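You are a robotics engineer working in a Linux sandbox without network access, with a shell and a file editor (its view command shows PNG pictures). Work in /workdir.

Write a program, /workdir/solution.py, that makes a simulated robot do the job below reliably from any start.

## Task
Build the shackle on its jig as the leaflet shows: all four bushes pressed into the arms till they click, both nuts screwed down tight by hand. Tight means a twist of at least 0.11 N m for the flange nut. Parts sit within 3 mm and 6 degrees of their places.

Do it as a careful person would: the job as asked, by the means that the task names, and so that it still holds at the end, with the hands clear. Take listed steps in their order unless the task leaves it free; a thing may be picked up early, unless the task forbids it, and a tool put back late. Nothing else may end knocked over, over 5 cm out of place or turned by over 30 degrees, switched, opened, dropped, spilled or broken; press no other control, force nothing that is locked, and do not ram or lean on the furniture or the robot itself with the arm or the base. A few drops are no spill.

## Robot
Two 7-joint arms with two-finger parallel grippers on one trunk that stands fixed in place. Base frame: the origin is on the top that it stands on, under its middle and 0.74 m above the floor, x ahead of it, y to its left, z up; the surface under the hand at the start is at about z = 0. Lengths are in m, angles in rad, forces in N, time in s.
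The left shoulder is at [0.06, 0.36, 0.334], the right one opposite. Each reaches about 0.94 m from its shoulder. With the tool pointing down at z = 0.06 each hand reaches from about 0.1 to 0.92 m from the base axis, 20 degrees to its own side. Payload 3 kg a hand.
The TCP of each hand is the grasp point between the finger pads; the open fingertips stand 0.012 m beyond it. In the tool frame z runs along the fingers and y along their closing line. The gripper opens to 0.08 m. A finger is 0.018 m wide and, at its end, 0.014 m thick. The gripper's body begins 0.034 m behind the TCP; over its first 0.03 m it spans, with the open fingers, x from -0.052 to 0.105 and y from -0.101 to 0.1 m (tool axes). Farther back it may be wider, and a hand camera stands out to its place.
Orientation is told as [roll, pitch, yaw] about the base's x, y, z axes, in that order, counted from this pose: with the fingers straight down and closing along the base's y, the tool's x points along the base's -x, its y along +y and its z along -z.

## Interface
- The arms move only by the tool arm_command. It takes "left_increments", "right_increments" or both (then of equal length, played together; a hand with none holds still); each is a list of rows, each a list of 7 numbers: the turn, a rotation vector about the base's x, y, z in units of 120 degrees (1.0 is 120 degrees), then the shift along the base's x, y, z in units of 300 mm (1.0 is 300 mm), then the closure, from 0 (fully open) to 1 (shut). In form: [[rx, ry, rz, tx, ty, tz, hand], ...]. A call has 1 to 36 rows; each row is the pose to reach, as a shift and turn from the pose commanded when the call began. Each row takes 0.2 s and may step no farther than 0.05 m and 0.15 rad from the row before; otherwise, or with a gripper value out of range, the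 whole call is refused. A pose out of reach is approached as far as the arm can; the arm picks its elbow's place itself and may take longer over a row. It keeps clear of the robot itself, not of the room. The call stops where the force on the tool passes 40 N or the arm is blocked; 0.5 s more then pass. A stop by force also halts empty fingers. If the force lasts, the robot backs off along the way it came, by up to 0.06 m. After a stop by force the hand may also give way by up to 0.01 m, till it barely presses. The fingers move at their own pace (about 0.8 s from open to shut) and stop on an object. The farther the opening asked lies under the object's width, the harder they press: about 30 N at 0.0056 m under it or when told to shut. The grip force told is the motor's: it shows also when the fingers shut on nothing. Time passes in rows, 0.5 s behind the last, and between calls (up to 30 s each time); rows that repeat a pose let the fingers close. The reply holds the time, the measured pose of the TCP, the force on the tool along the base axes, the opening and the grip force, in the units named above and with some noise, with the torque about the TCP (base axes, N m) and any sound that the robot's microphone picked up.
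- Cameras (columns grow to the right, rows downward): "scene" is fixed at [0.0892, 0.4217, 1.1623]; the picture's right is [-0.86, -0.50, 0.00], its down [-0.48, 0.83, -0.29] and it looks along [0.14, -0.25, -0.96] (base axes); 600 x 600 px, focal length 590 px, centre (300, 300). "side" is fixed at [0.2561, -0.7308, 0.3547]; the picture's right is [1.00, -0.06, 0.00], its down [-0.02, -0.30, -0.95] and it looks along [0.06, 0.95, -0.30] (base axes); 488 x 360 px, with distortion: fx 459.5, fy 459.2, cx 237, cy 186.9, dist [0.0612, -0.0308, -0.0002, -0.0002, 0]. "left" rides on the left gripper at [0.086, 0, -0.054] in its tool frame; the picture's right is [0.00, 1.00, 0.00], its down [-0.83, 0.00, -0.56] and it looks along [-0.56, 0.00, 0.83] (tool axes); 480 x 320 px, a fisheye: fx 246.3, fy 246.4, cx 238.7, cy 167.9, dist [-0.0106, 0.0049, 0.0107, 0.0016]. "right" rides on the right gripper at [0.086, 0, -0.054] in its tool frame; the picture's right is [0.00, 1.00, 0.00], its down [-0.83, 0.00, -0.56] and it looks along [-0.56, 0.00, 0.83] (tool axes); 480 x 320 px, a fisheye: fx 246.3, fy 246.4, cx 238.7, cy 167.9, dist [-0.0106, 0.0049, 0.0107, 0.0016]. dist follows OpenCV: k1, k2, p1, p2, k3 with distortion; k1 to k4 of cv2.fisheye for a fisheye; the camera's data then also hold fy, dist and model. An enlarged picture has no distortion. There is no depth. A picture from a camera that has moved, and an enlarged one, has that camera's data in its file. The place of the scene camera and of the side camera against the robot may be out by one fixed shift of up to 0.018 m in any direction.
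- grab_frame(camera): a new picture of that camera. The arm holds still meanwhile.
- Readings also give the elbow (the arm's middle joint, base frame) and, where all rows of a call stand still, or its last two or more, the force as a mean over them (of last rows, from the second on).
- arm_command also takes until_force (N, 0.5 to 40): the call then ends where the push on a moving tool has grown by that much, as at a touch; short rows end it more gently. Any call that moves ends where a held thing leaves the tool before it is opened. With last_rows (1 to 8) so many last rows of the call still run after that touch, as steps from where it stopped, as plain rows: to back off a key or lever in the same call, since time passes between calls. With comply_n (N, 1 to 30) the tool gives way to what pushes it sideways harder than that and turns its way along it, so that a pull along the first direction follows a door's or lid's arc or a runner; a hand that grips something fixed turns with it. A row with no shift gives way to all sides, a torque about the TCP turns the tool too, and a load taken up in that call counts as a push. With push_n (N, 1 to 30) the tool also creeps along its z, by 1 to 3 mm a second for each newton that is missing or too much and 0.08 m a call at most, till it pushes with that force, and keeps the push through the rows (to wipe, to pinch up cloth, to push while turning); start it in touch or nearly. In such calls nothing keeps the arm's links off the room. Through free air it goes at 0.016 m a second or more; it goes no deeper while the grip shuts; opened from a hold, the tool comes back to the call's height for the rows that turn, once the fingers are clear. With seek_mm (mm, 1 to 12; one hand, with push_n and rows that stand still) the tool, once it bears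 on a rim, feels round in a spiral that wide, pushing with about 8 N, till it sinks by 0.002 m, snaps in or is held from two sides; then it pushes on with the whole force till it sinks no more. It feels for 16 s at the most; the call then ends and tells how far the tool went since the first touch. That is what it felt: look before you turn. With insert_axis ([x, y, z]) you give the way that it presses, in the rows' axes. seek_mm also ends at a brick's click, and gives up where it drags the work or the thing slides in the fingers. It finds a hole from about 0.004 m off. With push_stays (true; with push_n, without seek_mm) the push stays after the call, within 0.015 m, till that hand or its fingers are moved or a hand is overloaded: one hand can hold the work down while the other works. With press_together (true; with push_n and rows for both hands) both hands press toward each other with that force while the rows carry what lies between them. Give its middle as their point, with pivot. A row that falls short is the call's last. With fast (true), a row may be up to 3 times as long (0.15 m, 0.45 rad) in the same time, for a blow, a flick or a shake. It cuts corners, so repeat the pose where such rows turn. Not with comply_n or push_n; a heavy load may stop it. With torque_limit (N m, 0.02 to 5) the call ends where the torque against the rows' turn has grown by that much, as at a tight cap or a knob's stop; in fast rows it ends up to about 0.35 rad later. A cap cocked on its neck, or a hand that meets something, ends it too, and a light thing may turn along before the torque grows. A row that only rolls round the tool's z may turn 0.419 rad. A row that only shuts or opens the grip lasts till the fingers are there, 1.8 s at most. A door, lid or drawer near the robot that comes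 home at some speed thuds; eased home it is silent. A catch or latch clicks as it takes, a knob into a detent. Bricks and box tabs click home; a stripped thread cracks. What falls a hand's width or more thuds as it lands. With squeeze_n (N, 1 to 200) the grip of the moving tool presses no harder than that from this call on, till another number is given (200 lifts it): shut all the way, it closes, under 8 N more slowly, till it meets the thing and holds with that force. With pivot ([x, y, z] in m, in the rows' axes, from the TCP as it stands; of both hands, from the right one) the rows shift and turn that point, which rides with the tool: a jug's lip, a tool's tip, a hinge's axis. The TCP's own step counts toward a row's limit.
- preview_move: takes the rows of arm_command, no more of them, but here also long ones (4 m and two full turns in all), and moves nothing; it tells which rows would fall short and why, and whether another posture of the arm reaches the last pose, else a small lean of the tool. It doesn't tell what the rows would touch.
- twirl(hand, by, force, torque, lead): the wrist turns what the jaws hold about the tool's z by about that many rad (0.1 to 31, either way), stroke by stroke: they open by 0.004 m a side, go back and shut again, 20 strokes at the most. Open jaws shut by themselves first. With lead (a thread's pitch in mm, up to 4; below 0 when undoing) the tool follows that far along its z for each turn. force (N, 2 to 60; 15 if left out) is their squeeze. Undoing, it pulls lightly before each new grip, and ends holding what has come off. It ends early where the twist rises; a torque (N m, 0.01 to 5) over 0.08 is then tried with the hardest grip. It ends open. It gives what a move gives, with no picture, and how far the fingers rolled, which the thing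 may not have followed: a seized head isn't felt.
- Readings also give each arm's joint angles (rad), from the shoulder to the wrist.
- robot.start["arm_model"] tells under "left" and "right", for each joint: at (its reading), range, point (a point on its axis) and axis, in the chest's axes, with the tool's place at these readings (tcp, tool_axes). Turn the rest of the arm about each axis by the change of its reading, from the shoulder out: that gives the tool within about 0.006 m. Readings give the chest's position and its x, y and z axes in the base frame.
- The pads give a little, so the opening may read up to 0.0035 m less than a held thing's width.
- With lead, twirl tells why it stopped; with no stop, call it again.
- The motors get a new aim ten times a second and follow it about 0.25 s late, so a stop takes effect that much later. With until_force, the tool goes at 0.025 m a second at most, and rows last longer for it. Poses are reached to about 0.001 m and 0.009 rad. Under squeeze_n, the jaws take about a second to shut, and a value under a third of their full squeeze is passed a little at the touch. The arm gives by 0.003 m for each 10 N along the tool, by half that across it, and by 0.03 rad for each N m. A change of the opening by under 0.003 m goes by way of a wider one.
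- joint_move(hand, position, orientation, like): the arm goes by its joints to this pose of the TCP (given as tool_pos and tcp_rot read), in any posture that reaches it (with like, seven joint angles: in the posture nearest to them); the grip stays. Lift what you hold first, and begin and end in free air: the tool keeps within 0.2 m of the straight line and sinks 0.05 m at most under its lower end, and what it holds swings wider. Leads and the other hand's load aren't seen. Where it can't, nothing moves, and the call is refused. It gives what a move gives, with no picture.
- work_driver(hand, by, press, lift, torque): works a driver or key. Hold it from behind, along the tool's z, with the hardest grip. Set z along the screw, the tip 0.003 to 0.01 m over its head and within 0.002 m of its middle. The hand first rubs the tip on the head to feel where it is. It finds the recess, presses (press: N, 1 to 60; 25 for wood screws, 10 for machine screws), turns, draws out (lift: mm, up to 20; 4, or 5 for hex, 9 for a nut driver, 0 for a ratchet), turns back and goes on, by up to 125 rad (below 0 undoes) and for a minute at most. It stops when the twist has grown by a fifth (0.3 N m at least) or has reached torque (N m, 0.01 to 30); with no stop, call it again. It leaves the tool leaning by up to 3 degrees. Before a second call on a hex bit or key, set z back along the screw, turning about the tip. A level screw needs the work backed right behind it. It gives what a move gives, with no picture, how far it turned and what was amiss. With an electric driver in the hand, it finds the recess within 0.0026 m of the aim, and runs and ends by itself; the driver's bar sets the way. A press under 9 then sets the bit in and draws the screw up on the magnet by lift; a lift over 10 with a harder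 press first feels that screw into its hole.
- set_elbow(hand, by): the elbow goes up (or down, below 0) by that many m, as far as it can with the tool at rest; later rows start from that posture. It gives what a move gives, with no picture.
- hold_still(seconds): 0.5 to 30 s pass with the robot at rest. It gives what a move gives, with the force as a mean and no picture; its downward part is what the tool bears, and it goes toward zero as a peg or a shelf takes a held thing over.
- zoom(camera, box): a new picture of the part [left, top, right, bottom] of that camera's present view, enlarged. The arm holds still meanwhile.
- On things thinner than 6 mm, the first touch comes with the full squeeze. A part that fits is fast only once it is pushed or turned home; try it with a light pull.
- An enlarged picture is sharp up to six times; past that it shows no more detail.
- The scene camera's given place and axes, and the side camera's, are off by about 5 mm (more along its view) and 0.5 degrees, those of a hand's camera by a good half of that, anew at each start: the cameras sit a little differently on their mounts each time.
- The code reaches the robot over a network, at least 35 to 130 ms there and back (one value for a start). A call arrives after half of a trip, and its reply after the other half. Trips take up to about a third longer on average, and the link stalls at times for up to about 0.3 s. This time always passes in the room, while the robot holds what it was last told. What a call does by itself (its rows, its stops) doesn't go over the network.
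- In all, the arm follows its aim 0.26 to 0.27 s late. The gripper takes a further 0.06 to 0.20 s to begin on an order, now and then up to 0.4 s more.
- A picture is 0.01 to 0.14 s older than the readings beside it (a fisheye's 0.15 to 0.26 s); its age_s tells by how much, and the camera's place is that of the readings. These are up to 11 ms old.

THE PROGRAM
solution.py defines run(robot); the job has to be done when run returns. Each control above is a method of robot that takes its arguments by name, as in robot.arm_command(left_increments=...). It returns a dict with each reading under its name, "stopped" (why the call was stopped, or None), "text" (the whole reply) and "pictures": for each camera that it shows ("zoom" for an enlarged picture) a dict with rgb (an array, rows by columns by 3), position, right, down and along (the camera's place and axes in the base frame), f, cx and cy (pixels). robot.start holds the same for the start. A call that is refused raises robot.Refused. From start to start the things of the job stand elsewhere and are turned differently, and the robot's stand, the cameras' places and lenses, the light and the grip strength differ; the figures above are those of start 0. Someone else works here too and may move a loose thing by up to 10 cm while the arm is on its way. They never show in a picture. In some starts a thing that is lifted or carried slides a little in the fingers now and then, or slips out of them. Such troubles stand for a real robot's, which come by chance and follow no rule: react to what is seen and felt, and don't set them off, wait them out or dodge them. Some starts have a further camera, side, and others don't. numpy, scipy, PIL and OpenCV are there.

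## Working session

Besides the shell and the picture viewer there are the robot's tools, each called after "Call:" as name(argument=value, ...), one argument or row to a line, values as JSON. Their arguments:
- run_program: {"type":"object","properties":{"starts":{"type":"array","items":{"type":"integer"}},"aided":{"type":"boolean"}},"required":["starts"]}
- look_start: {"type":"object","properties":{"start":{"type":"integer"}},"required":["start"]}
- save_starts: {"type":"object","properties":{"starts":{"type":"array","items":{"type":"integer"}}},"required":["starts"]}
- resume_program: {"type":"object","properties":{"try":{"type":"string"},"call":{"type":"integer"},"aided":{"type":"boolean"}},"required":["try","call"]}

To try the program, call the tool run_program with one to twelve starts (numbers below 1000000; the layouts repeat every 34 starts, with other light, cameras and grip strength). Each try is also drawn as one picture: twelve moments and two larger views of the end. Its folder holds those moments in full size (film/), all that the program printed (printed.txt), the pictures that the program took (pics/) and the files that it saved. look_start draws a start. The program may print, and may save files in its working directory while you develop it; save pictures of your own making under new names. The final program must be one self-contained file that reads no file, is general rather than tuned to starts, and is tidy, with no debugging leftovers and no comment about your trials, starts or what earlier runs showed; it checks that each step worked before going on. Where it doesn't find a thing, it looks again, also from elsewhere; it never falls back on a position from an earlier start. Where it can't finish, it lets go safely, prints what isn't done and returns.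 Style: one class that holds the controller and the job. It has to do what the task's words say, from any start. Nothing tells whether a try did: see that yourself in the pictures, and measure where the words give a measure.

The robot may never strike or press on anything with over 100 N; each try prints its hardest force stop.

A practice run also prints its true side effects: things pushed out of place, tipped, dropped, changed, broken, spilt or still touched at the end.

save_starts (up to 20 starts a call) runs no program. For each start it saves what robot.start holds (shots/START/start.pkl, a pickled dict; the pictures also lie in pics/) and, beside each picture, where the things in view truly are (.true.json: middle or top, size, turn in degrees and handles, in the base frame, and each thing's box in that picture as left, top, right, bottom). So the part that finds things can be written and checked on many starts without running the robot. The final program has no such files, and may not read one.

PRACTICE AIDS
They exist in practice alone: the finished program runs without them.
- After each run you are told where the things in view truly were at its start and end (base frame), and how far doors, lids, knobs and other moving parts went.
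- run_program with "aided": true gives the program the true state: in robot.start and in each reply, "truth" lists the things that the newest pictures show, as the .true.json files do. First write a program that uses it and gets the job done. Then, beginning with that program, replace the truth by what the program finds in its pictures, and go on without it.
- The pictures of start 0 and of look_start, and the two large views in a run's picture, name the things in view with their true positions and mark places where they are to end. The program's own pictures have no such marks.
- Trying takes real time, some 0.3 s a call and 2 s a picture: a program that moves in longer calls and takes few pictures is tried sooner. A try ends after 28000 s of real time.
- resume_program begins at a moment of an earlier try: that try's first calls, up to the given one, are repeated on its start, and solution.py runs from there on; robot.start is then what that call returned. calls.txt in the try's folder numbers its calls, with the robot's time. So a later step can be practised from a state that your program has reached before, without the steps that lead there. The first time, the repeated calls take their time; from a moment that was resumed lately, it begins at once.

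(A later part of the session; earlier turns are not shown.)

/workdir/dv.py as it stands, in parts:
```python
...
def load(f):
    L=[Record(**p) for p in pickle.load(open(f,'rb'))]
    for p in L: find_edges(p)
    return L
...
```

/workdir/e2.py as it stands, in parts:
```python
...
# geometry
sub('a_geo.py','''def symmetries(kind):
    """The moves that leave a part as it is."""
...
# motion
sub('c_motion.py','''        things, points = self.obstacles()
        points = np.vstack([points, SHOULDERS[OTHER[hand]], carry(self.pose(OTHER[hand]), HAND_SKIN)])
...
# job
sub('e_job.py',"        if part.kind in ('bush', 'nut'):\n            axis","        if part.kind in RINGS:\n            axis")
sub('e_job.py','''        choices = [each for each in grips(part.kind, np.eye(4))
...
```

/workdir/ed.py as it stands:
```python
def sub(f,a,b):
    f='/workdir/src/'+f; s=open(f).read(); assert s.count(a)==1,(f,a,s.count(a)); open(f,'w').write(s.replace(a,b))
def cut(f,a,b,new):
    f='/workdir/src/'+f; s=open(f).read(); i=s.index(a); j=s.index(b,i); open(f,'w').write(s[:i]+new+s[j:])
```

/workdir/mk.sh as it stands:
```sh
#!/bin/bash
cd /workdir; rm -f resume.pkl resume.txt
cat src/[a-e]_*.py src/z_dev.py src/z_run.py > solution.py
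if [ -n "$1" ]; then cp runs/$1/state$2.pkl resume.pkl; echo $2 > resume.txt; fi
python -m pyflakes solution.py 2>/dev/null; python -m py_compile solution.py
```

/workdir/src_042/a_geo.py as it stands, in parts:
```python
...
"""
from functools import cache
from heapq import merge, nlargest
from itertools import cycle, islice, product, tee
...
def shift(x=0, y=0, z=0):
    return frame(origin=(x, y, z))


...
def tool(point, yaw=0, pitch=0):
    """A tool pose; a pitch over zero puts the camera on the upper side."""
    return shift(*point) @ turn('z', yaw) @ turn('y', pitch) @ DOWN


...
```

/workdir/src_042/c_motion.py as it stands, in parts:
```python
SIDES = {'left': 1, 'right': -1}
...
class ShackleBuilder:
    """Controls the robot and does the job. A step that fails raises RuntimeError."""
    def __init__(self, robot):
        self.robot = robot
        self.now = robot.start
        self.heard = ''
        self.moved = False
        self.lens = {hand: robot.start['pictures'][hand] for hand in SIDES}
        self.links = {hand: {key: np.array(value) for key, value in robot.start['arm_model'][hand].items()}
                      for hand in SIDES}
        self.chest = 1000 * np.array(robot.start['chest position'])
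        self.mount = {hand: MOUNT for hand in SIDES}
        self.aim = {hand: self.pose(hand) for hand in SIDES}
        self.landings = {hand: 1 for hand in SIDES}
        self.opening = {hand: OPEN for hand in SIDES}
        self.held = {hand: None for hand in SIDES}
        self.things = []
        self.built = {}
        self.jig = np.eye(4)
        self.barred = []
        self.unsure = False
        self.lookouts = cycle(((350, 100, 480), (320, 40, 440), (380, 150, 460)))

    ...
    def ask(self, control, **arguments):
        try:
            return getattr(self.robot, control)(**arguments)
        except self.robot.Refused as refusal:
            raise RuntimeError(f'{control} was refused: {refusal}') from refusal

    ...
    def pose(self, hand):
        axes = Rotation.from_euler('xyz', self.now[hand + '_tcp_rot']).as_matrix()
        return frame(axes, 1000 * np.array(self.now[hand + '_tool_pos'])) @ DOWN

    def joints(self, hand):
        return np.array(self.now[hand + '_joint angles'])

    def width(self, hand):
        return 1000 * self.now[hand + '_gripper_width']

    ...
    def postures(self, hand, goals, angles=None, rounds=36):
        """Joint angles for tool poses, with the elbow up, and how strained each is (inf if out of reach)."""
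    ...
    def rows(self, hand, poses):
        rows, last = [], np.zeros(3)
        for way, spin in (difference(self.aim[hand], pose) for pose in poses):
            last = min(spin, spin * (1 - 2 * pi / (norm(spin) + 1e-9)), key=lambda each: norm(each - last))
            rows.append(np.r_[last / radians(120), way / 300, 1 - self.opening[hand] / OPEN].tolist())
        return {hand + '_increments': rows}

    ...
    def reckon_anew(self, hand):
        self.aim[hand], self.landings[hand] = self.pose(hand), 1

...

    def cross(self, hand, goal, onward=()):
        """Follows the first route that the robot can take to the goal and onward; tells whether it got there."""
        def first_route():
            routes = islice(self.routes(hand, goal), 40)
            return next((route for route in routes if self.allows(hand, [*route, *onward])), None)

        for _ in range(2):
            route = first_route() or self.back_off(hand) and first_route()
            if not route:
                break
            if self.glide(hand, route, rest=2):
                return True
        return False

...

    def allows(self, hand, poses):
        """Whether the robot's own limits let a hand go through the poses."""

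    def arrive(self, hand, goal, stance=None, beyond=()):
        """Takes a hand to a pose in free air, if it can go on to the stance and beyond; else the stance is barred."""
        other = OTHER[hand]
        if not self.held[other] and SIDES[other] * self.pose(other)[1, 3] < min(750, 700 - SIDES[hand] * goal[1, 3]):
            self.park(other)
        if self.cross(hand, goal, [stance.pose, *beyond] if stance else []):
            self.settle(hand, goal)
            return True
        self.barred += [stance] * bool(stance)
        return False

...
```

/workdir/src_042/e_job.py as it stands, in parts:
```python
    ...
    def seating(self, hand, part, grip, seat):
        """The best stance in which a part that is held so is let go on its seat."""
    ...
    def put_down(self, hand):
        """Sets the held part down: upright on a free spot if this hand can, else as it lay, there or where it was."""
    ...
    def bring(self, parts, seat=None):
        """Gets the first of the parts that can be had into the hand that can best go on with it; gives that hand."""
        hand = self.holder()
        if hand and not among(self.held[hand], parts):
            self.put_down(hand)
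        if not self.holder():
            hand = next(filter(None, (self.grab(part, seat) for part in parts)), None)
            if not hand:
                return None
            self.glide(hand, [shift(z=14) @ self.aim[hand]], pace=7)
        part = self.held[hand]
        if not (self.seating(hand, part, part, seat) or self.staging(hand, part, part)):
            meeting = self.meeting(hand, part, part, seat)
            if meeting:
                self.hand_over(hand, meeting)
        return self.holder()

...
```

```bash
cd /workdir && cat > /tmp/e.py <<'EOF'
import sys; sys.path.insert(0,'/workdir')
from ed import *
sub('c_motion.py','''    def cross(self, hand, goal, onward=()):
        """Follows the first route''','''    def follow(self, hand, goal, onward=()):
        """Follows the first route''')
cut('c_motion.py','    def allows(','    def arrive(','''    def unwind(self, hand):
        """Brings an arm whose posture hinders it back to the usual one, high over the table; tells whether it did."""
        place = tool((450, 330 * SIDES[hand], 400))
        here, there = self.postures(hand, [self.pose(hand), place])[0]
        wound = 'another posture' in self.preview and np.abs(self.joints(hand) - here)[:3].max() > 0.8
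        if not wound or not self.follow(hand, place):
            return False
        with suppress(RuntimeError):
            self.call('joint_move', hand=hand, position=(place[:3, 3] / 1000).tolist(), orientation=[0, 0, 0],
                      like=there.tolist())
        self.reckon_anew(hand)
        return True

    def cross(self, hand, goal, onward=()):
        """Goes to the goal, if need be in another posture of the arm; tells whether the hand got there."""
        return self.follow(hand, goal, onward) or self.unwind(hand) and self.follow(hand, goal, onward)

    def allows(self, hand, poses):
        """Whether the robot's own limits let a hand go through the poses."""
        self.preview = self.ask('preview_move', **self.rows(hand, poses))['text']
        return 'would fall short' not in self.preview

''')
sub('c_motion.py',"        self.heard = ''\n        self.moved","        self.heard = ''\n        self.preview = ''\n        self.moved")
sub('a_geo.py',"from functools import cache\n","from contextlib import suppress\nfrom functools import cache\n")
sub('e_job.py','''            self.put_down(hand)
        raise RuntimeError(f'the {kind} cannot be brought to the jig')''','''            self.put_down(hand)
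        self.barred = []
        raise RuntimeError(f'the {kind} cannot be brought to the jig')''')
EOF
python /tmp/e.py && cat src/[a-e]_*.py > solution.py && python lint.py solution.py && cat >> solution.py <<'EOF'


def run(robot):
    import pickle
    np.set_printoptions(precision=2, suppress=True, linewidth=200)
    b = ShackleBuilder(Record(start=pickle.load(open('/workdir/shots/8/start.pkl', 'rb'))))
    vars(b).update(pickle.load(open('/workdir/runs/046_start236/state559.pkl', 'rb')))
    b.robot = robot; b.now = robot.start
    old = b.call
    def call(c, **k):
        old(c, **k); h = 'left'
        print(c, b.now['time'], b.pose(h)[:3, 3], b.joints(h), b.width(h), b.now['left_finger_force'], b.now['stopped'], b.now['text'][:200] if c == 'joint_move' else '')
    b.call = call
    nut = b.held['left']
    st = b.seating('left', nut, nut, b.jig @ shift(-55, 0, 90))
    print(b.arrive('left', shift(z=42) @ st.pose, st), b.preview[:200])
EOF
```

```text
unused globals {'run'}
never called run
never called __init__
unused in staging {'seat'}
unused in shifting {'seat'}
long [] lines 1861
```

Call:
resume_program(
  try="045_start236",
  call=559,
)

```text
start 236: the program ran to its end; ended at 874 s after 47 calls; force stops 0; side effects: sh nut0 is still touched; picture: runs/047_start236/film.png
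truly, at the start (base frame, m): shackle arm middle [0.438, 0.206, 0.027], turned -90.0 degrees; shackle arm middle [0.397, -0.36, 0.027], turned -90.0 degrees; shackle bolt middle [0.455, -0.093, 0.046], turned -175.0 degrees; shackle bolt middle [0.188, 0.183, 0.01], turned 83.0 degrees; twin spacer middle [0.416, -0.186, 0.011], turned 143.0 degrees; flanged bush middle [0.201, 0.304, 0.01], turned -4.0 degrees; flanged bush middle [0.182, 0.218, 0.01], turned -30.0 degrees; flanged bush middle [0.184, -0.402, 0.01], turned 22.0 degrees; flanged bush middle [0.329, -0.495, 0.01], turned -153.0 degrees; flange nut middle [0.336, 0.103, 0.019], turned 5.0 degrees; flange nut middle [0.277, -0.253, 0.019], turned 67.0 degrees; leaflet middle [0.631, -0.184, 0.133], turned -85.0 degrees; spacer kit board middle [0.325, -0.36, 0.01], turned -90.0 degrees; bolt kit board middle [0.366, 0.205, 0.01], turned -90.0 degrees
truly, at the end (base frame, m): shackle arm middle [0.3, -0.1, 0.075], turned -90.0 degrees; shackle arm middle [0.3, -0.1, 0.031], turned -90.0 degrees; shackle bolt middle [0.3, -0.155, 0.058], turned 90.0 degrees; shackle bolt middle [0.3, -0.045, 0.058], turned -90.0 degrees; twin spacer middle [0.3, -0.099, 0.057], turned 90.0 degrees; flanged bush middle [0.3, -0.045, 0.036], turned 60.0 degrees; flanged bush middle [0.301, -0.155, 0.08], turned 90.0 degrees; flanged bush middle [0.3, -0.045, 0.08], turned 88.0 degrees; flanged bush middle [0.3, -0.155, 0.036], turned -28.0 degrees; flange nut middle [0.299, -0.155, 0.14], turned -150.0 degrees; flange nut middle [0.277, -0.253, 0.019], turned 67.0 degrees; spacer kit board middle [0.325, -0.36, 0.01], turned -90.0 degrees; leaflet middle [0.631, -0.184, 0.133], turned -85.0 degrees; bolt kit board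 middle [0.366, 0.205, 0.01], turned -90.0 degrees
arm_command 859.6 [449.7 328.2 400.7] [ 1.63 -1.35 -0.92  2.31 -0.95  1.87  0.97] 18.5 29.4 None 
joint_move 862.9 [450.4 330.  400.2] [ 0.07 -0.53  0.    2.41  0.    1.25  0.07] 18.5 28.8 None time: 862.9
left_tool_pos: [0.4504, 0.33, 0.4002]
left_tcp_rot: [-0.004, 0.0, -0.003]
left_ft_force: [-0.6, 0.8, 0.2]
left_wrist_torque: [-0.01, -0.03, -0.02]
left_gripper_width: 0.0185
left_finger_fo
arm_command 869.4 [389.  -11.  237.1] [ 0.74 -0.03  0.11  2.37  0.01  0.8  -2.02] 18.5 28.5 None 
arm_command 873.4 [ 299.5 -154.7  150.6] [ 0.81  0.34  0.32  2.15 -0.16  0.68 -2.94] 18.5 28.9 None 
arm_command 874.4 [ 299.7 -155.5  150.1] [ 0.81  0.34  0.32  2.15 -0.16  0.68 -2.94] 18.5 29.1 None 
True every row is in reach
```

```bash
cd /workdir && cat src/[a-e]_*.py > solution.py && python -m py_compile solution.py && cp solution.py final_048.py && tail -4 solution.py
```

```text
def run(robot):
    ShackleBuilder(robot).build()
```

Call:
run_program(
  starts=[236,270,7001,8123,9345,10567,20789,31011,41233,51455],
)

```text
start 236: the program ran to its end; ended at 1192 s after 634 calls; force stops 0; side effects: none; picture: runs/048_start236/film.png
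truly, at the start (base frame, m): shackle arm middle [0.438, 0.206, 0.027], turned -90.0 degrees; shackle arm middle [0.397, -0.36, 0.027], turned -90.0 degrees; shackle bolt middle [0.455, -0.093, 0.046], turned -175.0 degrees; shackle bolt middle [0.188, 0.183, 0.01], turned 83.0 degrees; twin spacer middle [0.416, -0.186, 0.011], turned 143.0 degrees; flanged bush middle [0.201, 0.304, 0.01], turned -4.0 degrees; flanged bush middle [0.182, 0.218, 0.01], turned -30.0 degrees; flanged bush middle [0.184, -0.402, 0.01], turned 22.0 degrees; flanged bush middle [0.329, -0.495, 0.01], turned -153.0 degrees; flange nut middle [0.336, 0.103, 0.019], turned 5.0 degrees; flange nut middle [0.277, -0.253, 0.019], turned 67.0 degrees; leaflet middle [0.631, -0.184, 0.133], turned -85.0 degrees; spacer kit board middle [0.325, -0.36, 0.01], turned -90.0 degrees; bolt kit board middle [0.366, 0.205, 0.01], turned -90.0 degrees
truly, at the end (base frame, m): shackle arm middle [0.3, -0.1, 0.075], turned -90.0 degrees; shackle arm middle [0.3, -0.1, 0.031], turned -90.0 degrees; shackle bolt middle [0.3, -0.155, 0.058], turned -95.0 degrees; shackle bolt middle [0.3, -0.045, 0.058], turned 84.0 degrees; twin spacer middle [0.3, -0.1, 0.057], turned 90.0 degrees; flanged bush middle [0.3, -0.155, 0.08], turned 86.0 degrees; flanged bush middle [0.3, -0.045, 0.036], turned 121.0 degrees; flanged bush middle [0.3, -0.045, 0.08], turned -40.0 degrees; flanged bush middle [0.3, -0.155, 0.036], turned -24.0 degrees; flange nut middle [0.3, -0.155, 0.097], turned 145.0 degrees; flange nut middle [0.3, -0.045, 0.097], turned 145.0 degrees
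Trying again: the fingers did not get the bush.
The shackle is built.

start 270: the program ran to its end; ended at 1335 s after 630 calls; force stops 0; side effects: none; picture: runs/048_start270/film.png
truly, at the start (base frame, m): shackle arm middle [0.438, 0.206, 0.027], turned -90.0 degrees; shackle arm middle [0.397, -0.36, 0.027], turned -90.0 degrees; shackle bolt middle [0.455, -0.093, 0.046], turned -175.0 degrees; shackle bolt middle [0.188, 0.183, 0.01], turned 83.0 degrees; twin spacer middle [0.416, -0.186, 0.011], turned 143.0 degrees; flanged bush middle [0.201, 0.304, 0.01], turned -4.0 degrees; flanged bush middle [0.182, 0.218, 0.01], turned -30.0 degrees; flanged bush middle [0.184, -0.402, 0.01], turned 22.0 degrees; flanged bush middle [0.329, -0.495, 0.01], turned -153.0 degrees; flange nut middle [0.336, 0.103, 0.019], turned 5.0 degrees; flange nut middle [0.277, -0.253, 0.019], turned 67.0 degrees; leaflet middle [0.631, -0.184, 0.133], turned -85.0 degrees; spacer kit board middle [0.325, -0.36, 0.01], turned -90.0 degrees; bolt kit board middle [0.366, 0.205, 0.01], turned -90.0 degrees
truly, at the end (base frame, m): shackle arm middle [0.3, -0.1, 0.075], turned -90.0 degrees; shackle arm middle [0.3, -0.1, 0.031], turned 90.0 degrees; shackle bolt middle [0.3, -0.155, 0.058], turned 84.0 degrees; shackle bolt middle [0.3, -0.045, 0.058], turned -96.0 degrees; twin spacer middle [0.3, -0.1, 0.057], turned 90.0 degrees; flanged bush middle [0.301, -0.045, 0.036], turned 57.0 degrees; flanged bush middle [0.299, -0.155, 0.08], turned 90.0 degrees; flanged bush middle [0.3, -0.045, 0.08], turned -40.0 degrees; flanged bush middle [0.3, -0.155, 0.036], turned -33.0 degrees; flange nut middle [0.3, -0.045, 0.097], turned 24.0 degrees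; flange nut middle [0.3, -0.155, 0.097], turned -37.0 degrees
Trying again: the fingers did not get the bush.
Trying again: the fingers did not get the bush.
The shackle is built.

start 7001: the program ran to its end; ended at 1278 s after 631 calls; force stops 0; side effects: none; picture: runs/048_start7001/film.png
truly, at the start (base frame, m): shackle arm middle [0.317, 0.058, 0.027], turned -79.0 degrees; shackle arm middle [0.361, -0.428, 0.027], turned -92.0 degrees; shackle bolt middle [0.471, -0.074, 0.046], turned 107.0 degrees; shackle bolt middle [0.239, 0.219, 0.046], turned -124.0 degrees; twin spacer middle [0.368, -0.177, 0.018], turned 121.0 degrees; flanged bush middle [0.122, 0.125, 0.022], turned -59.0 degrees; flanged bush middle [0.209, 0.087, 0.022], turned 26.0 degrees; flanged bush middle [0.236, -0.511, 0.022], turned -44.0 degrees; flanged bush middle [0.265, -0.609, 0.01], turned -77.0 degrees; flange nut middle [0.158, -0.025, 0.019], turned -110.0 degrees; flange nut middle [0.285, -0.408, 0.019], turned -51.0 degrees; leaflet middle [0.624, -0.062, 0.133], turned -89.0 degrees; spacer kit board middle [0.289, -0.426, 0.01], turned -92.0 degrees
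truly, at the end (base frame, m): shackle arm middle [0.3, -0.2, 0.031], turned -90.0 degrees; shackle arm middle [0.3, -0.2, 0.075], turned 90.0 degrees; shackle bolt middle [0.3, -0.145, 0.058], turned 24.0 degrees; shackle bolt middle [0.3, -0.255, 0.058], turned -155.0 degrees; twin spacer middle [0.3, -0.2, 0.057], turned -90.0 degrees; flanged bush middle [0.3, -0.255, 0.08], turned 30.0 degrees; flanged bush middle [0.3, -0.255, 0.036], turned 24.0 degrees; flanged bush middle [0.3, -0.145, 0.08], turned 17.0 degrees; flanged bush middle [0.3, -0.145, 0.036], turned 18.0 degrees; flange nut middle [0.3, -0.255, 0.097], turned -36.0 degrees; flange nut middle [0.3, -0.145, 0.097], turned -156.0 degrees
Trying again: the spacer has slipped out of the fingers.
Trying again: the nut has slipped out of the fingers.
The shackle is built.

start 8123: the program ran to its end; ended at 1516 s after 824 calls; force stops 0; side effects: none; picture: runs/048_start8123/film.png
truly, at the start (base frame, m): shackle arm middle [0.317, 0.058, 0.027], turned -79.0 degrees; shackle arm middle [0.361, -0.428, 0.027], turned -92.0 degrees; shackle bolt middle [0.471, -0.074, 0.046], turned 107.0 degrees; shackle bolt middle [0.239, 0.219, 0.046], turned -124.0 degrees; twin spacer middle [0.368, -0.177, 0.018], turned 121.0 degrees; flanged bush middle [0.122, 0.125, 0.022], turned -59.0 degrees; flanged bush middle [0.209, 0.087, 0.022], turned 26.0 degrees; flanged bush middle [0.236, -0.511, 0.022], turned -44.0 degrees; flanged bush middle [0.265, -0.609, 0.01], turned -77.0 degrees; flange nut middle [0.158, -0.025, 0.019], turned -110.0 degrees; flange nut middle [0.285, -0.408, 0.019], turned -51.0 degrees; leaflet middle [0.624, -0.062, 0.133], turned -89.0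 degrees; spacer kit board middle [0.289, -0.426, 0.01], turned -92.0 degrees
truly, at the end (base frame, m): shackle arm middle [0.3, -0.2, 0.075], turned -90.0 degrees; shackle arm middle [0.3, -0.2, 0.031], turned -90.0 degrees; shackle bolt middle [0.3, -0.145, 0.058], turned -156.0 degrees; shackle bolt middle [0.3, -0.255, 0.058], turned -95.0 degrees; twin spacer middle [0.3, -0.2, 0.057], turned 90.0 degrees; flanged bush middle [0.3, -0.255, 0.08], turned -32.0 degrees; flanged bush middle [0.3, -0.255, 0.036], turned 174.0 degrees; flanged bush middle [0.3, -0.145, 0.08], turned 18.0 degrees; flange nut middle [0.3, -0.255, 0.097], turned -34.0 degrees; flange nut middle [0.3, -0.145, 0.097], turned -34.0 degrees
Trying again: the arm has slipped out of the fingers.
Trying again: the bush is not where it was.
Trying again: the arm has slipped out of the fingers.
Trying again: the fingers did not get the bush.
The shackle is built.

start 9345: the program ran to its end; ended at 1135 s after 555 calls; force stops 0; side effects: none; picture: runs/048_start9345/film.png
truly, at the start (base frame, m): shackle arm middle [0.377, 0.35, 0.027], turned -114.0 degrees; shackle arm middle [0.444, -0.146, 0.027], turned -87.0 degrees; shackle bolt middle [0.392, 0.226, 0.046], turned 97.0 degrees; shackle bolt middle [0.37, 0.466, 0.058], turned 132.0 degrees; twin spacer middle [0.204, 0.098, 0.011], turned 98.0 degrees; flanged bush middle [0.308, 0.498, 0.022], turned 15.0 degrees; flanged bush middle [0.307, 0.412, 0.022], turned -79.0 degrees; flanged bush middle [0.169, -0.211, 0.01], turned 148.0 degrees; flanged bush middle [0.28, -0.235, 0.022], turned -88.0 degrees; flange nut middle [0.248, 0.341, 0.019], turned 30.0 degrees; flange nut middle [0.247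, -0.096, 0.014], turned 59.0 degrees; leaflet middle [0.633, 0.156, 0.133], turned -84.0 degrees; bolt kit board middle [0.311, 0.379, 0.01], turned -114.0 degrees; spacer kit board middle [0.372, -0.15, 0.01], turned -87.0 degrees
truly, at the end (base frame, m): shackle arm middle [0.3, 0.1, 0.031], turned 90.0 degrees; shackle arm middle [0.3, 0.1, 0.075], turned -90.0 degrees; shackle bolt middle [0.3, 0.045, 0.058], turned 85.0 degrees; shackle bolt middle [0.3, 0.155, 0.058], turned 84.0 degrees; twin spacer middle [0.3, 0.1, 0.057], turned 90.0 degrees; flanged bush middle [0.3, 0.045, 0.036], turned -82.0 degrees; flanged bush middle [0.3, 0.155, 0.08], turned -133.0 degrees; flanged bush middle [0.3, 0.155, 0.036], turned 27.0 degrees; flanged bush middle [0.3, 0.045, 0.08], turned -155.0 degrees; flange nut middle [0.3, 0.045, 0.097], turned -36.0 degrees; flange nut middle [0.3, 0.155, 0.097], turned -91.0 degrees
The shackle is built.

start 10567: the program ran to its end; ended at 1263 s after 650 calls; force stops 0; side effects: none; picture: runs/048_start10567/film.png
truly, at the start (base frame, m): shackle arm middle [0.425, 0.135, 0.027], turned -88.0 degrees; shackle arm middle [0.404, -0.345, 0.027], turned -87.0 degrees; shackle bolt middle [0.228, 0.038, 0.046], turned 101.0 degrees; shackle bolt middle [0.174, -0.15, 0.046], turned 91.0 degrees; twin spacer middle [0.356, -0.499, 0.012], turned 170.0 degrees; flanged bush middle [0.266, 0.172, 0.022], turned -14.0 degrees; flanged bush middle [0.164, 0.125, 0.01], turned 81.0 degrees; flanged bush middle [0.174, -0.373, 0.01], turned -11.0 degrees; flanged bush middle [0.219, -0.526, 0.01], turned -20.0 degrees; flange nut middle [0.348, 0.035, 0.019], turned -137.0 degrees; flange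 nut middle [0.088, -0.166, 0.007], turned -118.0 degrees; leaflet middle [0.647, -0.189, 0.133], turned -92.0 degrees; spacer kit board middle [0.332, -0.348, 0.01], turned -87.0 degrees; bolt kit board middle [0.353, 0.132, 0.01], turned -88.0 degrees
truly, at the end (base frame, m): shackle arm middle [0.3, -0.1, 0.075], turned -90.0 degrees; shackle arm middle [0.3, -0.1, 0.031], turned -90.0 degrees; shackle bolt middle [0.3, -0.045, 0.058], turned 144.0 degrees; shackle bolt middle [0.3, -0.155, 0.058], turned -35.0 degrees; twin spacer middle [0.3, -0.099, 0.057], turned 90.0 degrees; flanged bush middle [0.3, -0.155, 0.036], turned -51.0 degrees; flanged bush middle [0.3, -0.045, 0.036], turned -165.0 degrees; flanged bush middle [0.3, -0.155, 0.08], turned -73.0 degrees; flanged bush middle [0.3, -0.045, 0.08], turned 103.0 degrees; flange nut middle [0.3, -0.155, 0.097], turned 141.0 degrees; flange nut middle [0.3, -0.045, 0.097], turned 144.0 degrees
Trying again: the bolt has slipped out of the fingers.
Trying again: the bush has slipped out of the fingers.
The shackle is built.

start 20789: the program ran to its end; ended at 1172 s after 656 calls; force stops 0; side effects: none; picture: runs/048_start20789/film.png
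truly, at the start (base frame, m): shackle arm middle [0.397, 0.46, 0.027], turned -90.0 degrees; shackle arm middle [0.329, -0.066, 0.027], turned -84.0 degrees; shackle bolt middle [0.277, 0.243, 0.058], turned 90.0 degrees; shackle bolt middle [0.469, 0.432, 0.046], turned 34.0 degrees; twin spacer middle [0.245, -0.234, 0.018], turned -116.0 degrees; flanged bush middle [0.259, 0.574, 0.022], turned -26.0 degrees; flanged bush middle [0.343, 0.435, 0.022], turned 102.0 degrees; flanged bush middle [0.206, -0.04, 0.022], turned 21.0 degrees; flanged bush middle [0.094, -0.173, 0.01], turned -2.0 degrees; flange nut middle [0.168, 0.243, 0.007], turned -39.0 degrees; flange nut middle [0.175, 0.136, 0.007], turned 132.0 degrees; leaflet middle [0.582, 0.126, 0.133], turned -91.0 degrees; bolt kit board middle [0.325, 0.46, 0.01], turned -90.0 degrees
truly, at the end (base frame, m): shackle arm middle [0.3, 0.2, 0.031], turned 90.0 degrees; shackle arm middle [0.3, 0.2, 0.075], turned -90.0 degrees; shackle bolt middle [0.3, 0.145, 0.058], turned 84.0 degrees; shackle bolt middle [0.3, 0.255, 0.058], turned -36.0 degrees; twin spacer middle [0.3, 0.2, 0.057], turned 90.0 degrees; flanged bush middle [0.3, 0.145, 0.08], turned -116.0 degrees; flanged bush middle [0.3, 0.255, 0.036], turned 64.0 degrees; flanged bush middle [0.3, 0.145, 0.036], turned 19.0 degrees; flanged bush middle [0.3, 0.255, 0.08], turned 61.0 degrees; flange nut middle [0.3, 0.145, 0.097], turned 84.0 degrees; flange nut middle [0.3, 0.255, 0.097], turned 82.0 degrees
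The shackle is built.

start 31011: the program ran to its end; ended at 1088 s after 480 calls; force stops 0; side effects: none; picture: runs/048_start31011/film.png
truly, at the start (base frame, m): shackle arm middle [0.407, 0.199, 0.027], turned -94.0 degrees; shackle arm middle [0.427, -0.404, 0.027], turned -100.0 degrees; shackle bolt middle [0.359, 0.088, 0.058], turned 62.0 degrees; shackle bolt middle [0.206, -0.077, 0.046], turned 179.0 degrees; twin spacer middle [0.234, -0.221, 0.011], turned -24.0 degrees; flanged bush middle [0.296, 0.343, 0.012], turned -128.0 degrees; flanged bush middle [0.212, 0.272, 0.01], turned -17.0 degrees; flanged bush middle [0.345, -0.423, 0.022], turned 173.0 degrees; flanged bush middle [0.34, -0.477, 0.022], turned -2.0 degrees; flange nut middle [0.144, 0.141, 0.007], turned 55.0 degrees; flange nut middle [0.396, -0.319, 0.019], turned -106.0 degrees; spacer kit board middle [0.357, -0.391, 0.01], turned -100.0 degrees; leaflet middle [0.602, 0.0, 0.133], turned -82.0 degrees; bolt kit board middle [0.335, 0.204, 0.01], turned -94.0 degrees
truly, at the end (base frame, m): shackle arm middle [0.3, -0.1, 0.075], turned -90.0 degrees; shackle arm middle [0.3, -0.1, 0.031], turned -90.0 degrees; shackle bolt middle [0.3, -0.045, 0.058], turned 144.0 degrees; shackle bolt middle [0.3, -0.155, 0.058], turned 84.0 degrees; twin spacer middle [0.299, -0.1, 0.057], turned -90.0 degrees; flanged bush middle [0.3, -0.045, 0.08], turned -73.0 degrees; flanged bush middle [0.3, -0.155, 0.08], turned 14.0 degrees; flanged bush middle [0.3, -0.155, 0.036], turned 172.0 degrees; flanged bush middle [0.3, -0.045, 0.036], turned 89.0 degrees; flange nut middle [0.3, -0.045, 0.097], turned 25.0 degrees; flange nut middle [0.3, -0.155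, 0.097], turned 144.0 degrees
The shackle is built.

start 41233: the program ran to its end; ended at 1123 s after 483 calls; force stops 0; side effects: none; picture: runs/048_start41233/film.png
truly, at the start (base frame, m): shackle arm middle [0.298, 0.148, 0.027], turned -86.0 degrees; shackle arm middle [0.395, -0.31, 0.027], turned -58.0 degrees; shackle bolt middle [0.393, -0.001, 0.046], turned 35.0 degrees; shackle bolt middle [0.465, 0.012, 0.046], turned -103.0 degrees; twin spacer middle [0.263, -0.105, 0.022], turned 23.0 degrees; flanged bush middle [0.209, 0.254, 0.022], turned 41.0 degrees; flanged bush middle [0.088, 0.16, 0.01], turned -150.0 degrees; flanged bush middle [0.332, -0.323, 0.022], turned 47.0 degrees; flanged bush middle [0.276, -0.457, 0.022], turned 37.0 degrees; flange nut middle [0.214, 0.033, 0.019], turned -17.0 degrees; flange nut middle [0.187, -0.261, 0.007], turned -137.0 degrees; leaflet middle [0.647, -0.098, 0.133], turned -92.0 degrees; spacer kit board middle [0.334, -0.348, 0.01], turned -58.0 degrees
truly, at the end (base frame, m): shackle arm middle [0.3, -0.1, 0.075], turned -90.0 degrees; shackle arm middle [0.3, -0.1, 0.031], turned -90.0 degrees; shackle bolt middle [0.3, -0.045, 0.058], turned -156.0 degrees; shackle bolt middle [0.3, -0.155, 0.058], turned 84.0 degrees; twin spacer middle [0.3, -0.1, 0.057], turned -90.0 degrees; flanged bush middle [0.3, -0.155, 0.08], turned 131.0 degrees; flanged bush middle [0.3, -0.045, 0.036], turned 21.0 degrees; flanged bush middle [0.3, -0.155, 0.036], turned 85.0 degrees; flanged bush middle [0.3, -0.045, 0.08], turned 124.0 degrees; flange nut middle [0.3, -0.155, 0.097], turned -97.0 degrees; flange nut middle [0.3, -0.045, 0.097], turned -35.0 degrees
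The shackle is built.

start 51455: the program ran to its end; ended at 1285 s after 692 calls; force stops 1, the hardest at 40 N; side effects: none; picture: runs/048_start51455/film.png
truly, at the start (base frame, m): shackle arm middle [0.41, 0.461, 0.027], turned -95.0 degrees; shackle arm middle [0.296, -0.044, 0.027], turned -71.0 degrees; shackle bolt middle [0.459, 0.276, 0.046], turned -128.0 degrees; shackle bolt middle [0.265, 0.178, 0.058], turned 8.0 degrees; twin spacer middle [0.37, 0.213, 0.011], turned -87.0 degrees; flanged bush middle [0.252, 0.603, 0.01], turned -67.0 degrees; flanged bush middle [0.237, 0.423, 0.022], turned -86.0 degrees; flanged bush middle [0.15, -0.013, 0.022], turned -24.0 degrees; flanged bush middle [0.121, -0.155, 0.01], turned 112.0 degrees; flange nut middle [0.329, 0.358, 0.019], turned 64.0 degrees; flange nut middle [0.228, 0.043, 0.019], turned 173.0 degrees; leaflet middle [0.626, 0.154, 0.133], turned -90.0 degrees; bolt kit board middle [0.338, 0.468, 0.01], turned -95.0 degrees; spacer kit board middle [0.228, -0.068, 0.01], turned -71.0 degrees
truly, at the end (base frame, m): shackle arm middle [0.3, 0.2, 0.075], turned -90.0 degrees; shackle arm middle [0.3, 0.2, 0.031], turned -90.0 degrees; shackle bolt middle [0.3, 0.255, 0.058], turned 84.0 degrees; shackle bolt middle [0.3, 0.145, 0.058], turned 144.0 degrees; twin spacer middle [0.3, 0.2, 0.057], turned -90.0 degrees; flanged bush middle [0.3, 0.255, 0.036], turned -160.0 degrees; flanged bush middle [0.301, 0.255, 0.08], turned -124.0 degrees; flanged bush middle [0.3, 0.145, 0.08], turned -145.0 degrees; flange nut middle [0.3, 0.145, 0.097], turned -95.0 degrees; flange nut middle [0.3, 0.255, 0.097], turned -156.0 degrees
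The shackle is built.
```

```bash
cd /workdir && rm -rf src_048 && cp -r src src_048 && ./mk.sh
```

```text
(no output)
```

Call:
run_program(
  starts=[51455,270],
  aided=true,
)

```text
start 51455: the program ran to its end; ended at 1244 s after 662 calls; force stops 0; side effects: none; picture: runs/049_start51455/film.png
truly, at the start (base frame, m): shackle arm middle [0.41, 0.461, 0.027], turned -95.0 degrees; shackle arm middle [0.296, -0.044, 0.027], turned -71.0 degrees; shackle bolt middle [0.459, 0.276, 0.046], turned -128.0 degrees; shackle bolt middle [0.265, 0.178, 0.058], turned 8.0 degrees; twin spacer middle [0.37, 0.213, 0.011], turned -87.0 degrees; flanged bush middle [0.252, 0.603, 0.01], turned -67.0 degrees; flanged bush middle [0.237, 0.423, 0.022], turned -86.0 degrees; flanged bush middle [0.15, -0.013, 0.022], turned -24.0 degrees; flanged bush middle [0.121, -0.155, 0.01], turned 112.0 degrees; flange nut middle [0.329, 0.358, 0.019], turned 64.0 degrees; flange nut middle [0.228, 0.043, 0.019], turned 173.0 degrees; leaflet middle [0.626, 0.154, 0.133], turned -90.0 degrees; bolt kit board middle [0.338, 0.468, 0.01], turned -95.0 degrees; spacer kit board middle [0.228, -0.068, 0.01], turned -71.0 degrees
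truly, at the end (base frame, m): shackle arm middle [0.3, 0.2, 0.075], turned -90.0 degrees; shackle arm middle [0.3, 0.2, 0.031], turned -90.0 degrees; shackle bolt middle [0.3, 0.255, 0.058], turned 144.0 degrees; shackle bolt middle [0.3, 0.145, 0.058], turned 145.0 degrees; twin spacer middle [0.3, 0.2, 0.057], turned -90.0 degrees; flanged bush middle [0.3, 0.255, 0.08], turned 168.0 degrees; flanged bush middle [0.3, 0.145, 0.08], turned -129.0 degrees; flange nut middle [0.3, 0.145, 0.097], turned 144.0 degrees; flange nut middle [0.3, 0.255, 0.097], turned -97.0 degrees
The shackle is built.
1244.1 149 339 MB

start 270: the program ran to its end; ended at 1328 s after 627 calls; force stops 0; side effects: none; picture: runs/049_start270/film.png
truly, at the start (base frame, m): shackle arm middle [0.438, 0.206, 0.027], turned -90.0 degrees; shackle arm middle [0.397, -0.36, 0.027], turned -90.0 degrees; shackle bolt middle [0.455, -0.093, 0.046], turned -175.0 degrees; shackle bolt middle [0.188, 0.183, 0.01], turned 83.0 degrees; twin spacer middle [0.416, -0.186, 0.011], turned 143.0 degrees; flanged bush middle [0.201, 0.304, 0.01], turned -4.0 degrees; flanged bush middle [0.182, 0.218, 0.01], turned -30.0 degrees; flanged bush middle [0.184, -0.402, 0.01], turned 22.0 degrees; flanged bush middle [0.329, -0.495, 0.01], turned -153.0 degrees; flange nut middle [0.336, 0.103, 0.019], turned 5.0 degrees; flange nut middle [0.277, -0.253, 0.019], turned 67.0 degrees; leaflet middle [0.631, -0.184, 0.133], turned -85.0 degrees; spacer kit board middle [0.325, -0.36, 0.01], turned -90.0 degrees; bolt kit board middle [0.366, 0.205, 0.01], turned -90.0 degrees
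truly, at the end (base frame, m): shackle arm middle [0.299, -0.1, 0.075], turned -90.0 degrees; shackle arm middle [0.3, -0.1, 0.031], turned 90.0 degrees; shackle bolt middle [0.3, -0.155, 0.058], turned -35.0 degrees; shackle bolt middle [0.3, -0.045, 0.058], turned -96.0 degrees; twin spacer middle [0.299, -0.1, 0.057], turned -90.0 degrees; flanged bush middle [0.3, -0.045, 0.036], turned 19.0 degrees; flanged bush middle [0.299, -0.155, 0.08], turned 90.0 degrees; flanged bush middle [0.299, -0.045, 0.08], turned -69.0 degrees; flanged bush middle [0.3, -0.155, 0.036], turned -33.0 degrees; flange nut middle [0.3, -0.045, 0.097], turned 24.0 degrees; flange nut middle [0.3, -0.155, 0.097], turned -36.0 degrees
Trying again: the fingers did not get the bush.
Trying again: the fingers did not get the bush.
The shackle is built.
1328.2 108 314 MB
```

```bash
cd /workdir && cp final_048.py solution.py; grep -B8 TROUBLE runs/049_start270/log.txt | cut -c1-150; echo; grep -n "slide\|press\|hand_over" runs/049_start51455/log.txt | cut -c1-170; grep "push_n\|joint_move" runs/049_start51455/texts.txt | cut -c1-200; grep -c joint_move runs/048_*/calls.txt | grep -v ':0'; grep "twirl" runs/049_start*/log.txt | cut -c1-190
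```

```text
#243 t402 c0.6 press ['heard: snap']
checkpoint 243
#243 t402 c1.1 plan_pick right w30 tilt20 rel20 cost2.50
#248 t413 c0.1 inspect bush [201.07 304.     0.  ] lean0.0 yaw0.0 d[-0.04  0.09  0.  ] clear0.60
#248 t413 c1.0 plan_pick right w30 tilt20 rel20 cost1.65
#252 t417 c0.1 inspect bush [201.05 303.99   0.01] lean0.0 yaw0.0 d[-0.02 -0.01  0.  ] clear0.56
#252 t417 c1.3 plan_pick right w30 tilt20 rel20 cost1.65
#257 t425 c0.0 take bush False 40.0
#258 TROUBLE step 4 the fingers did not get the bush
--
#441 t724 c0.2 inspect bush [ 183.95 -401.87    0.  ] lean0.0 yaw0.0 d[ 0.41 -0.41  0.  ] clear0.57
#441 t724 c1.0 plan_pick right w30 tilt50 rel50 cost2.64
#445 t729 c0.1 inspect bush [ 183.97 -401.82    0.  ] lean0.0 yaw0.0 d[0.02 0.04 0.  ] clear0.57
#445 t729 c0.9 plan_pick right w30 tilt50 rel50 cost2.63
  #448 touch6 [-303.88  106.5    22.6 ] miss [ 2.54 -1.97  0.81]
  #450 touch6 [-302.68  107.6    23.1 ] miss [ 1.44 -0.77  1.31]
  #452 touch6 [-303.18  106.9    22.8 ] miss [ 2.14 -1.27  1.01]
#452 t739 c0.0 take bush False 39.7
#453 TROUBLE step 8 the fingers did not get the bush

48:#339 t414 c0.4 press ['heard: snap']
59:#380 t491 c0.5 press ['heard: snap']
72:#380 t491 c26.7 plan_slide left [365.07 214.34  38.19] lean15.0 yaw157.5 open0 pushedFalse way [ 43.47 -11.65]
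76:#444 t592 c35.4 slide 
106:#539 t742 c0.5 press ['heard: snap']
117:#581 t814 c0.6 press ['heard: snap']
264 joint_move {'hand': 'left', 'position': [0.45, 0.33, 0.4], 'orientation': [0, 0, 0], 'like': [0.07633060150743494, -0.5265031171658957, -3.410852261642788e-05, 2.4150987524471326, -1.4087393171436
388 arm_command {'left_increments': 30, 'push_n': 3.5} 540.5 left [407.9 203.3  34.1] [-2.6, -1.3, 5.2] 0.0001 
runs/048_start51455/calls.txt:1
runs/049_start270/log.txt:#574 t982 c0.1 twirl [-54.42   0.74 113.2 ] ('', np.float64(16.581))
runs/049_start270/log.txt:#577 t1046 c0.1 twirl [-55.22   0.64 108.8 ] ('', np.float64(15.708))
runs/049_start270/log.txt:#580 t1092 c0.0 twirl [-54.42   0.94 108.5 ] ('the twist at the wrist rose to the torque asked for', np.float64(5.428))
runs/049_start270/log.txt:#614 t1207 c0.1 twirl [ 55.28   2.2  113.4 ] ('', np.float64(18.5))
runs/049_start270/log.txt:#617 t1272 c0.1 twirl [ 54.58   0.3  108.1 ] ('', np.float64(15.708))
runs/049_start270/log.txt:#620 t1316 c0.0 twirl [ 54.98   0.3  106.1 ] ('the twist at the wrist rose to the torque asked for', np.float64(3.194))
runs/049_start51455/log.txt:#610 t918 c0.1 twirl [-55.39   0.27 113.3 ] ('', np.float64(19.024))
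runs/049_start51455/log.txt:#613 t983 c0.1 twirl [-55.99  -0.03 108.7 ] ('', np.float64(15.708))
runs/049_start51455/log.txt:#616 t1010 c0.0 twirl [-55.19   0.27 107.8 ] ('the twist at the wrist rose to the torque asked for', np.float64(2.356))
runs/049_start51455/log.txt:#649 t1119 c0.1 twirl [ 54.41   0.02 115.3 ] ('', np.float64(16.406))
runs/049_start51455/log.txt:#652 t1185 c0.1 twirl [ 53.41   0.12 110.5 ] ('', np.float64(17.628))
runs/049_start51455/log.txt:#655 t1229 c0.0 twirl [ 54.81   0.32 109.9 ] ('the twist at the wrist rose to the torque asked for', np.float64(3.63))
```

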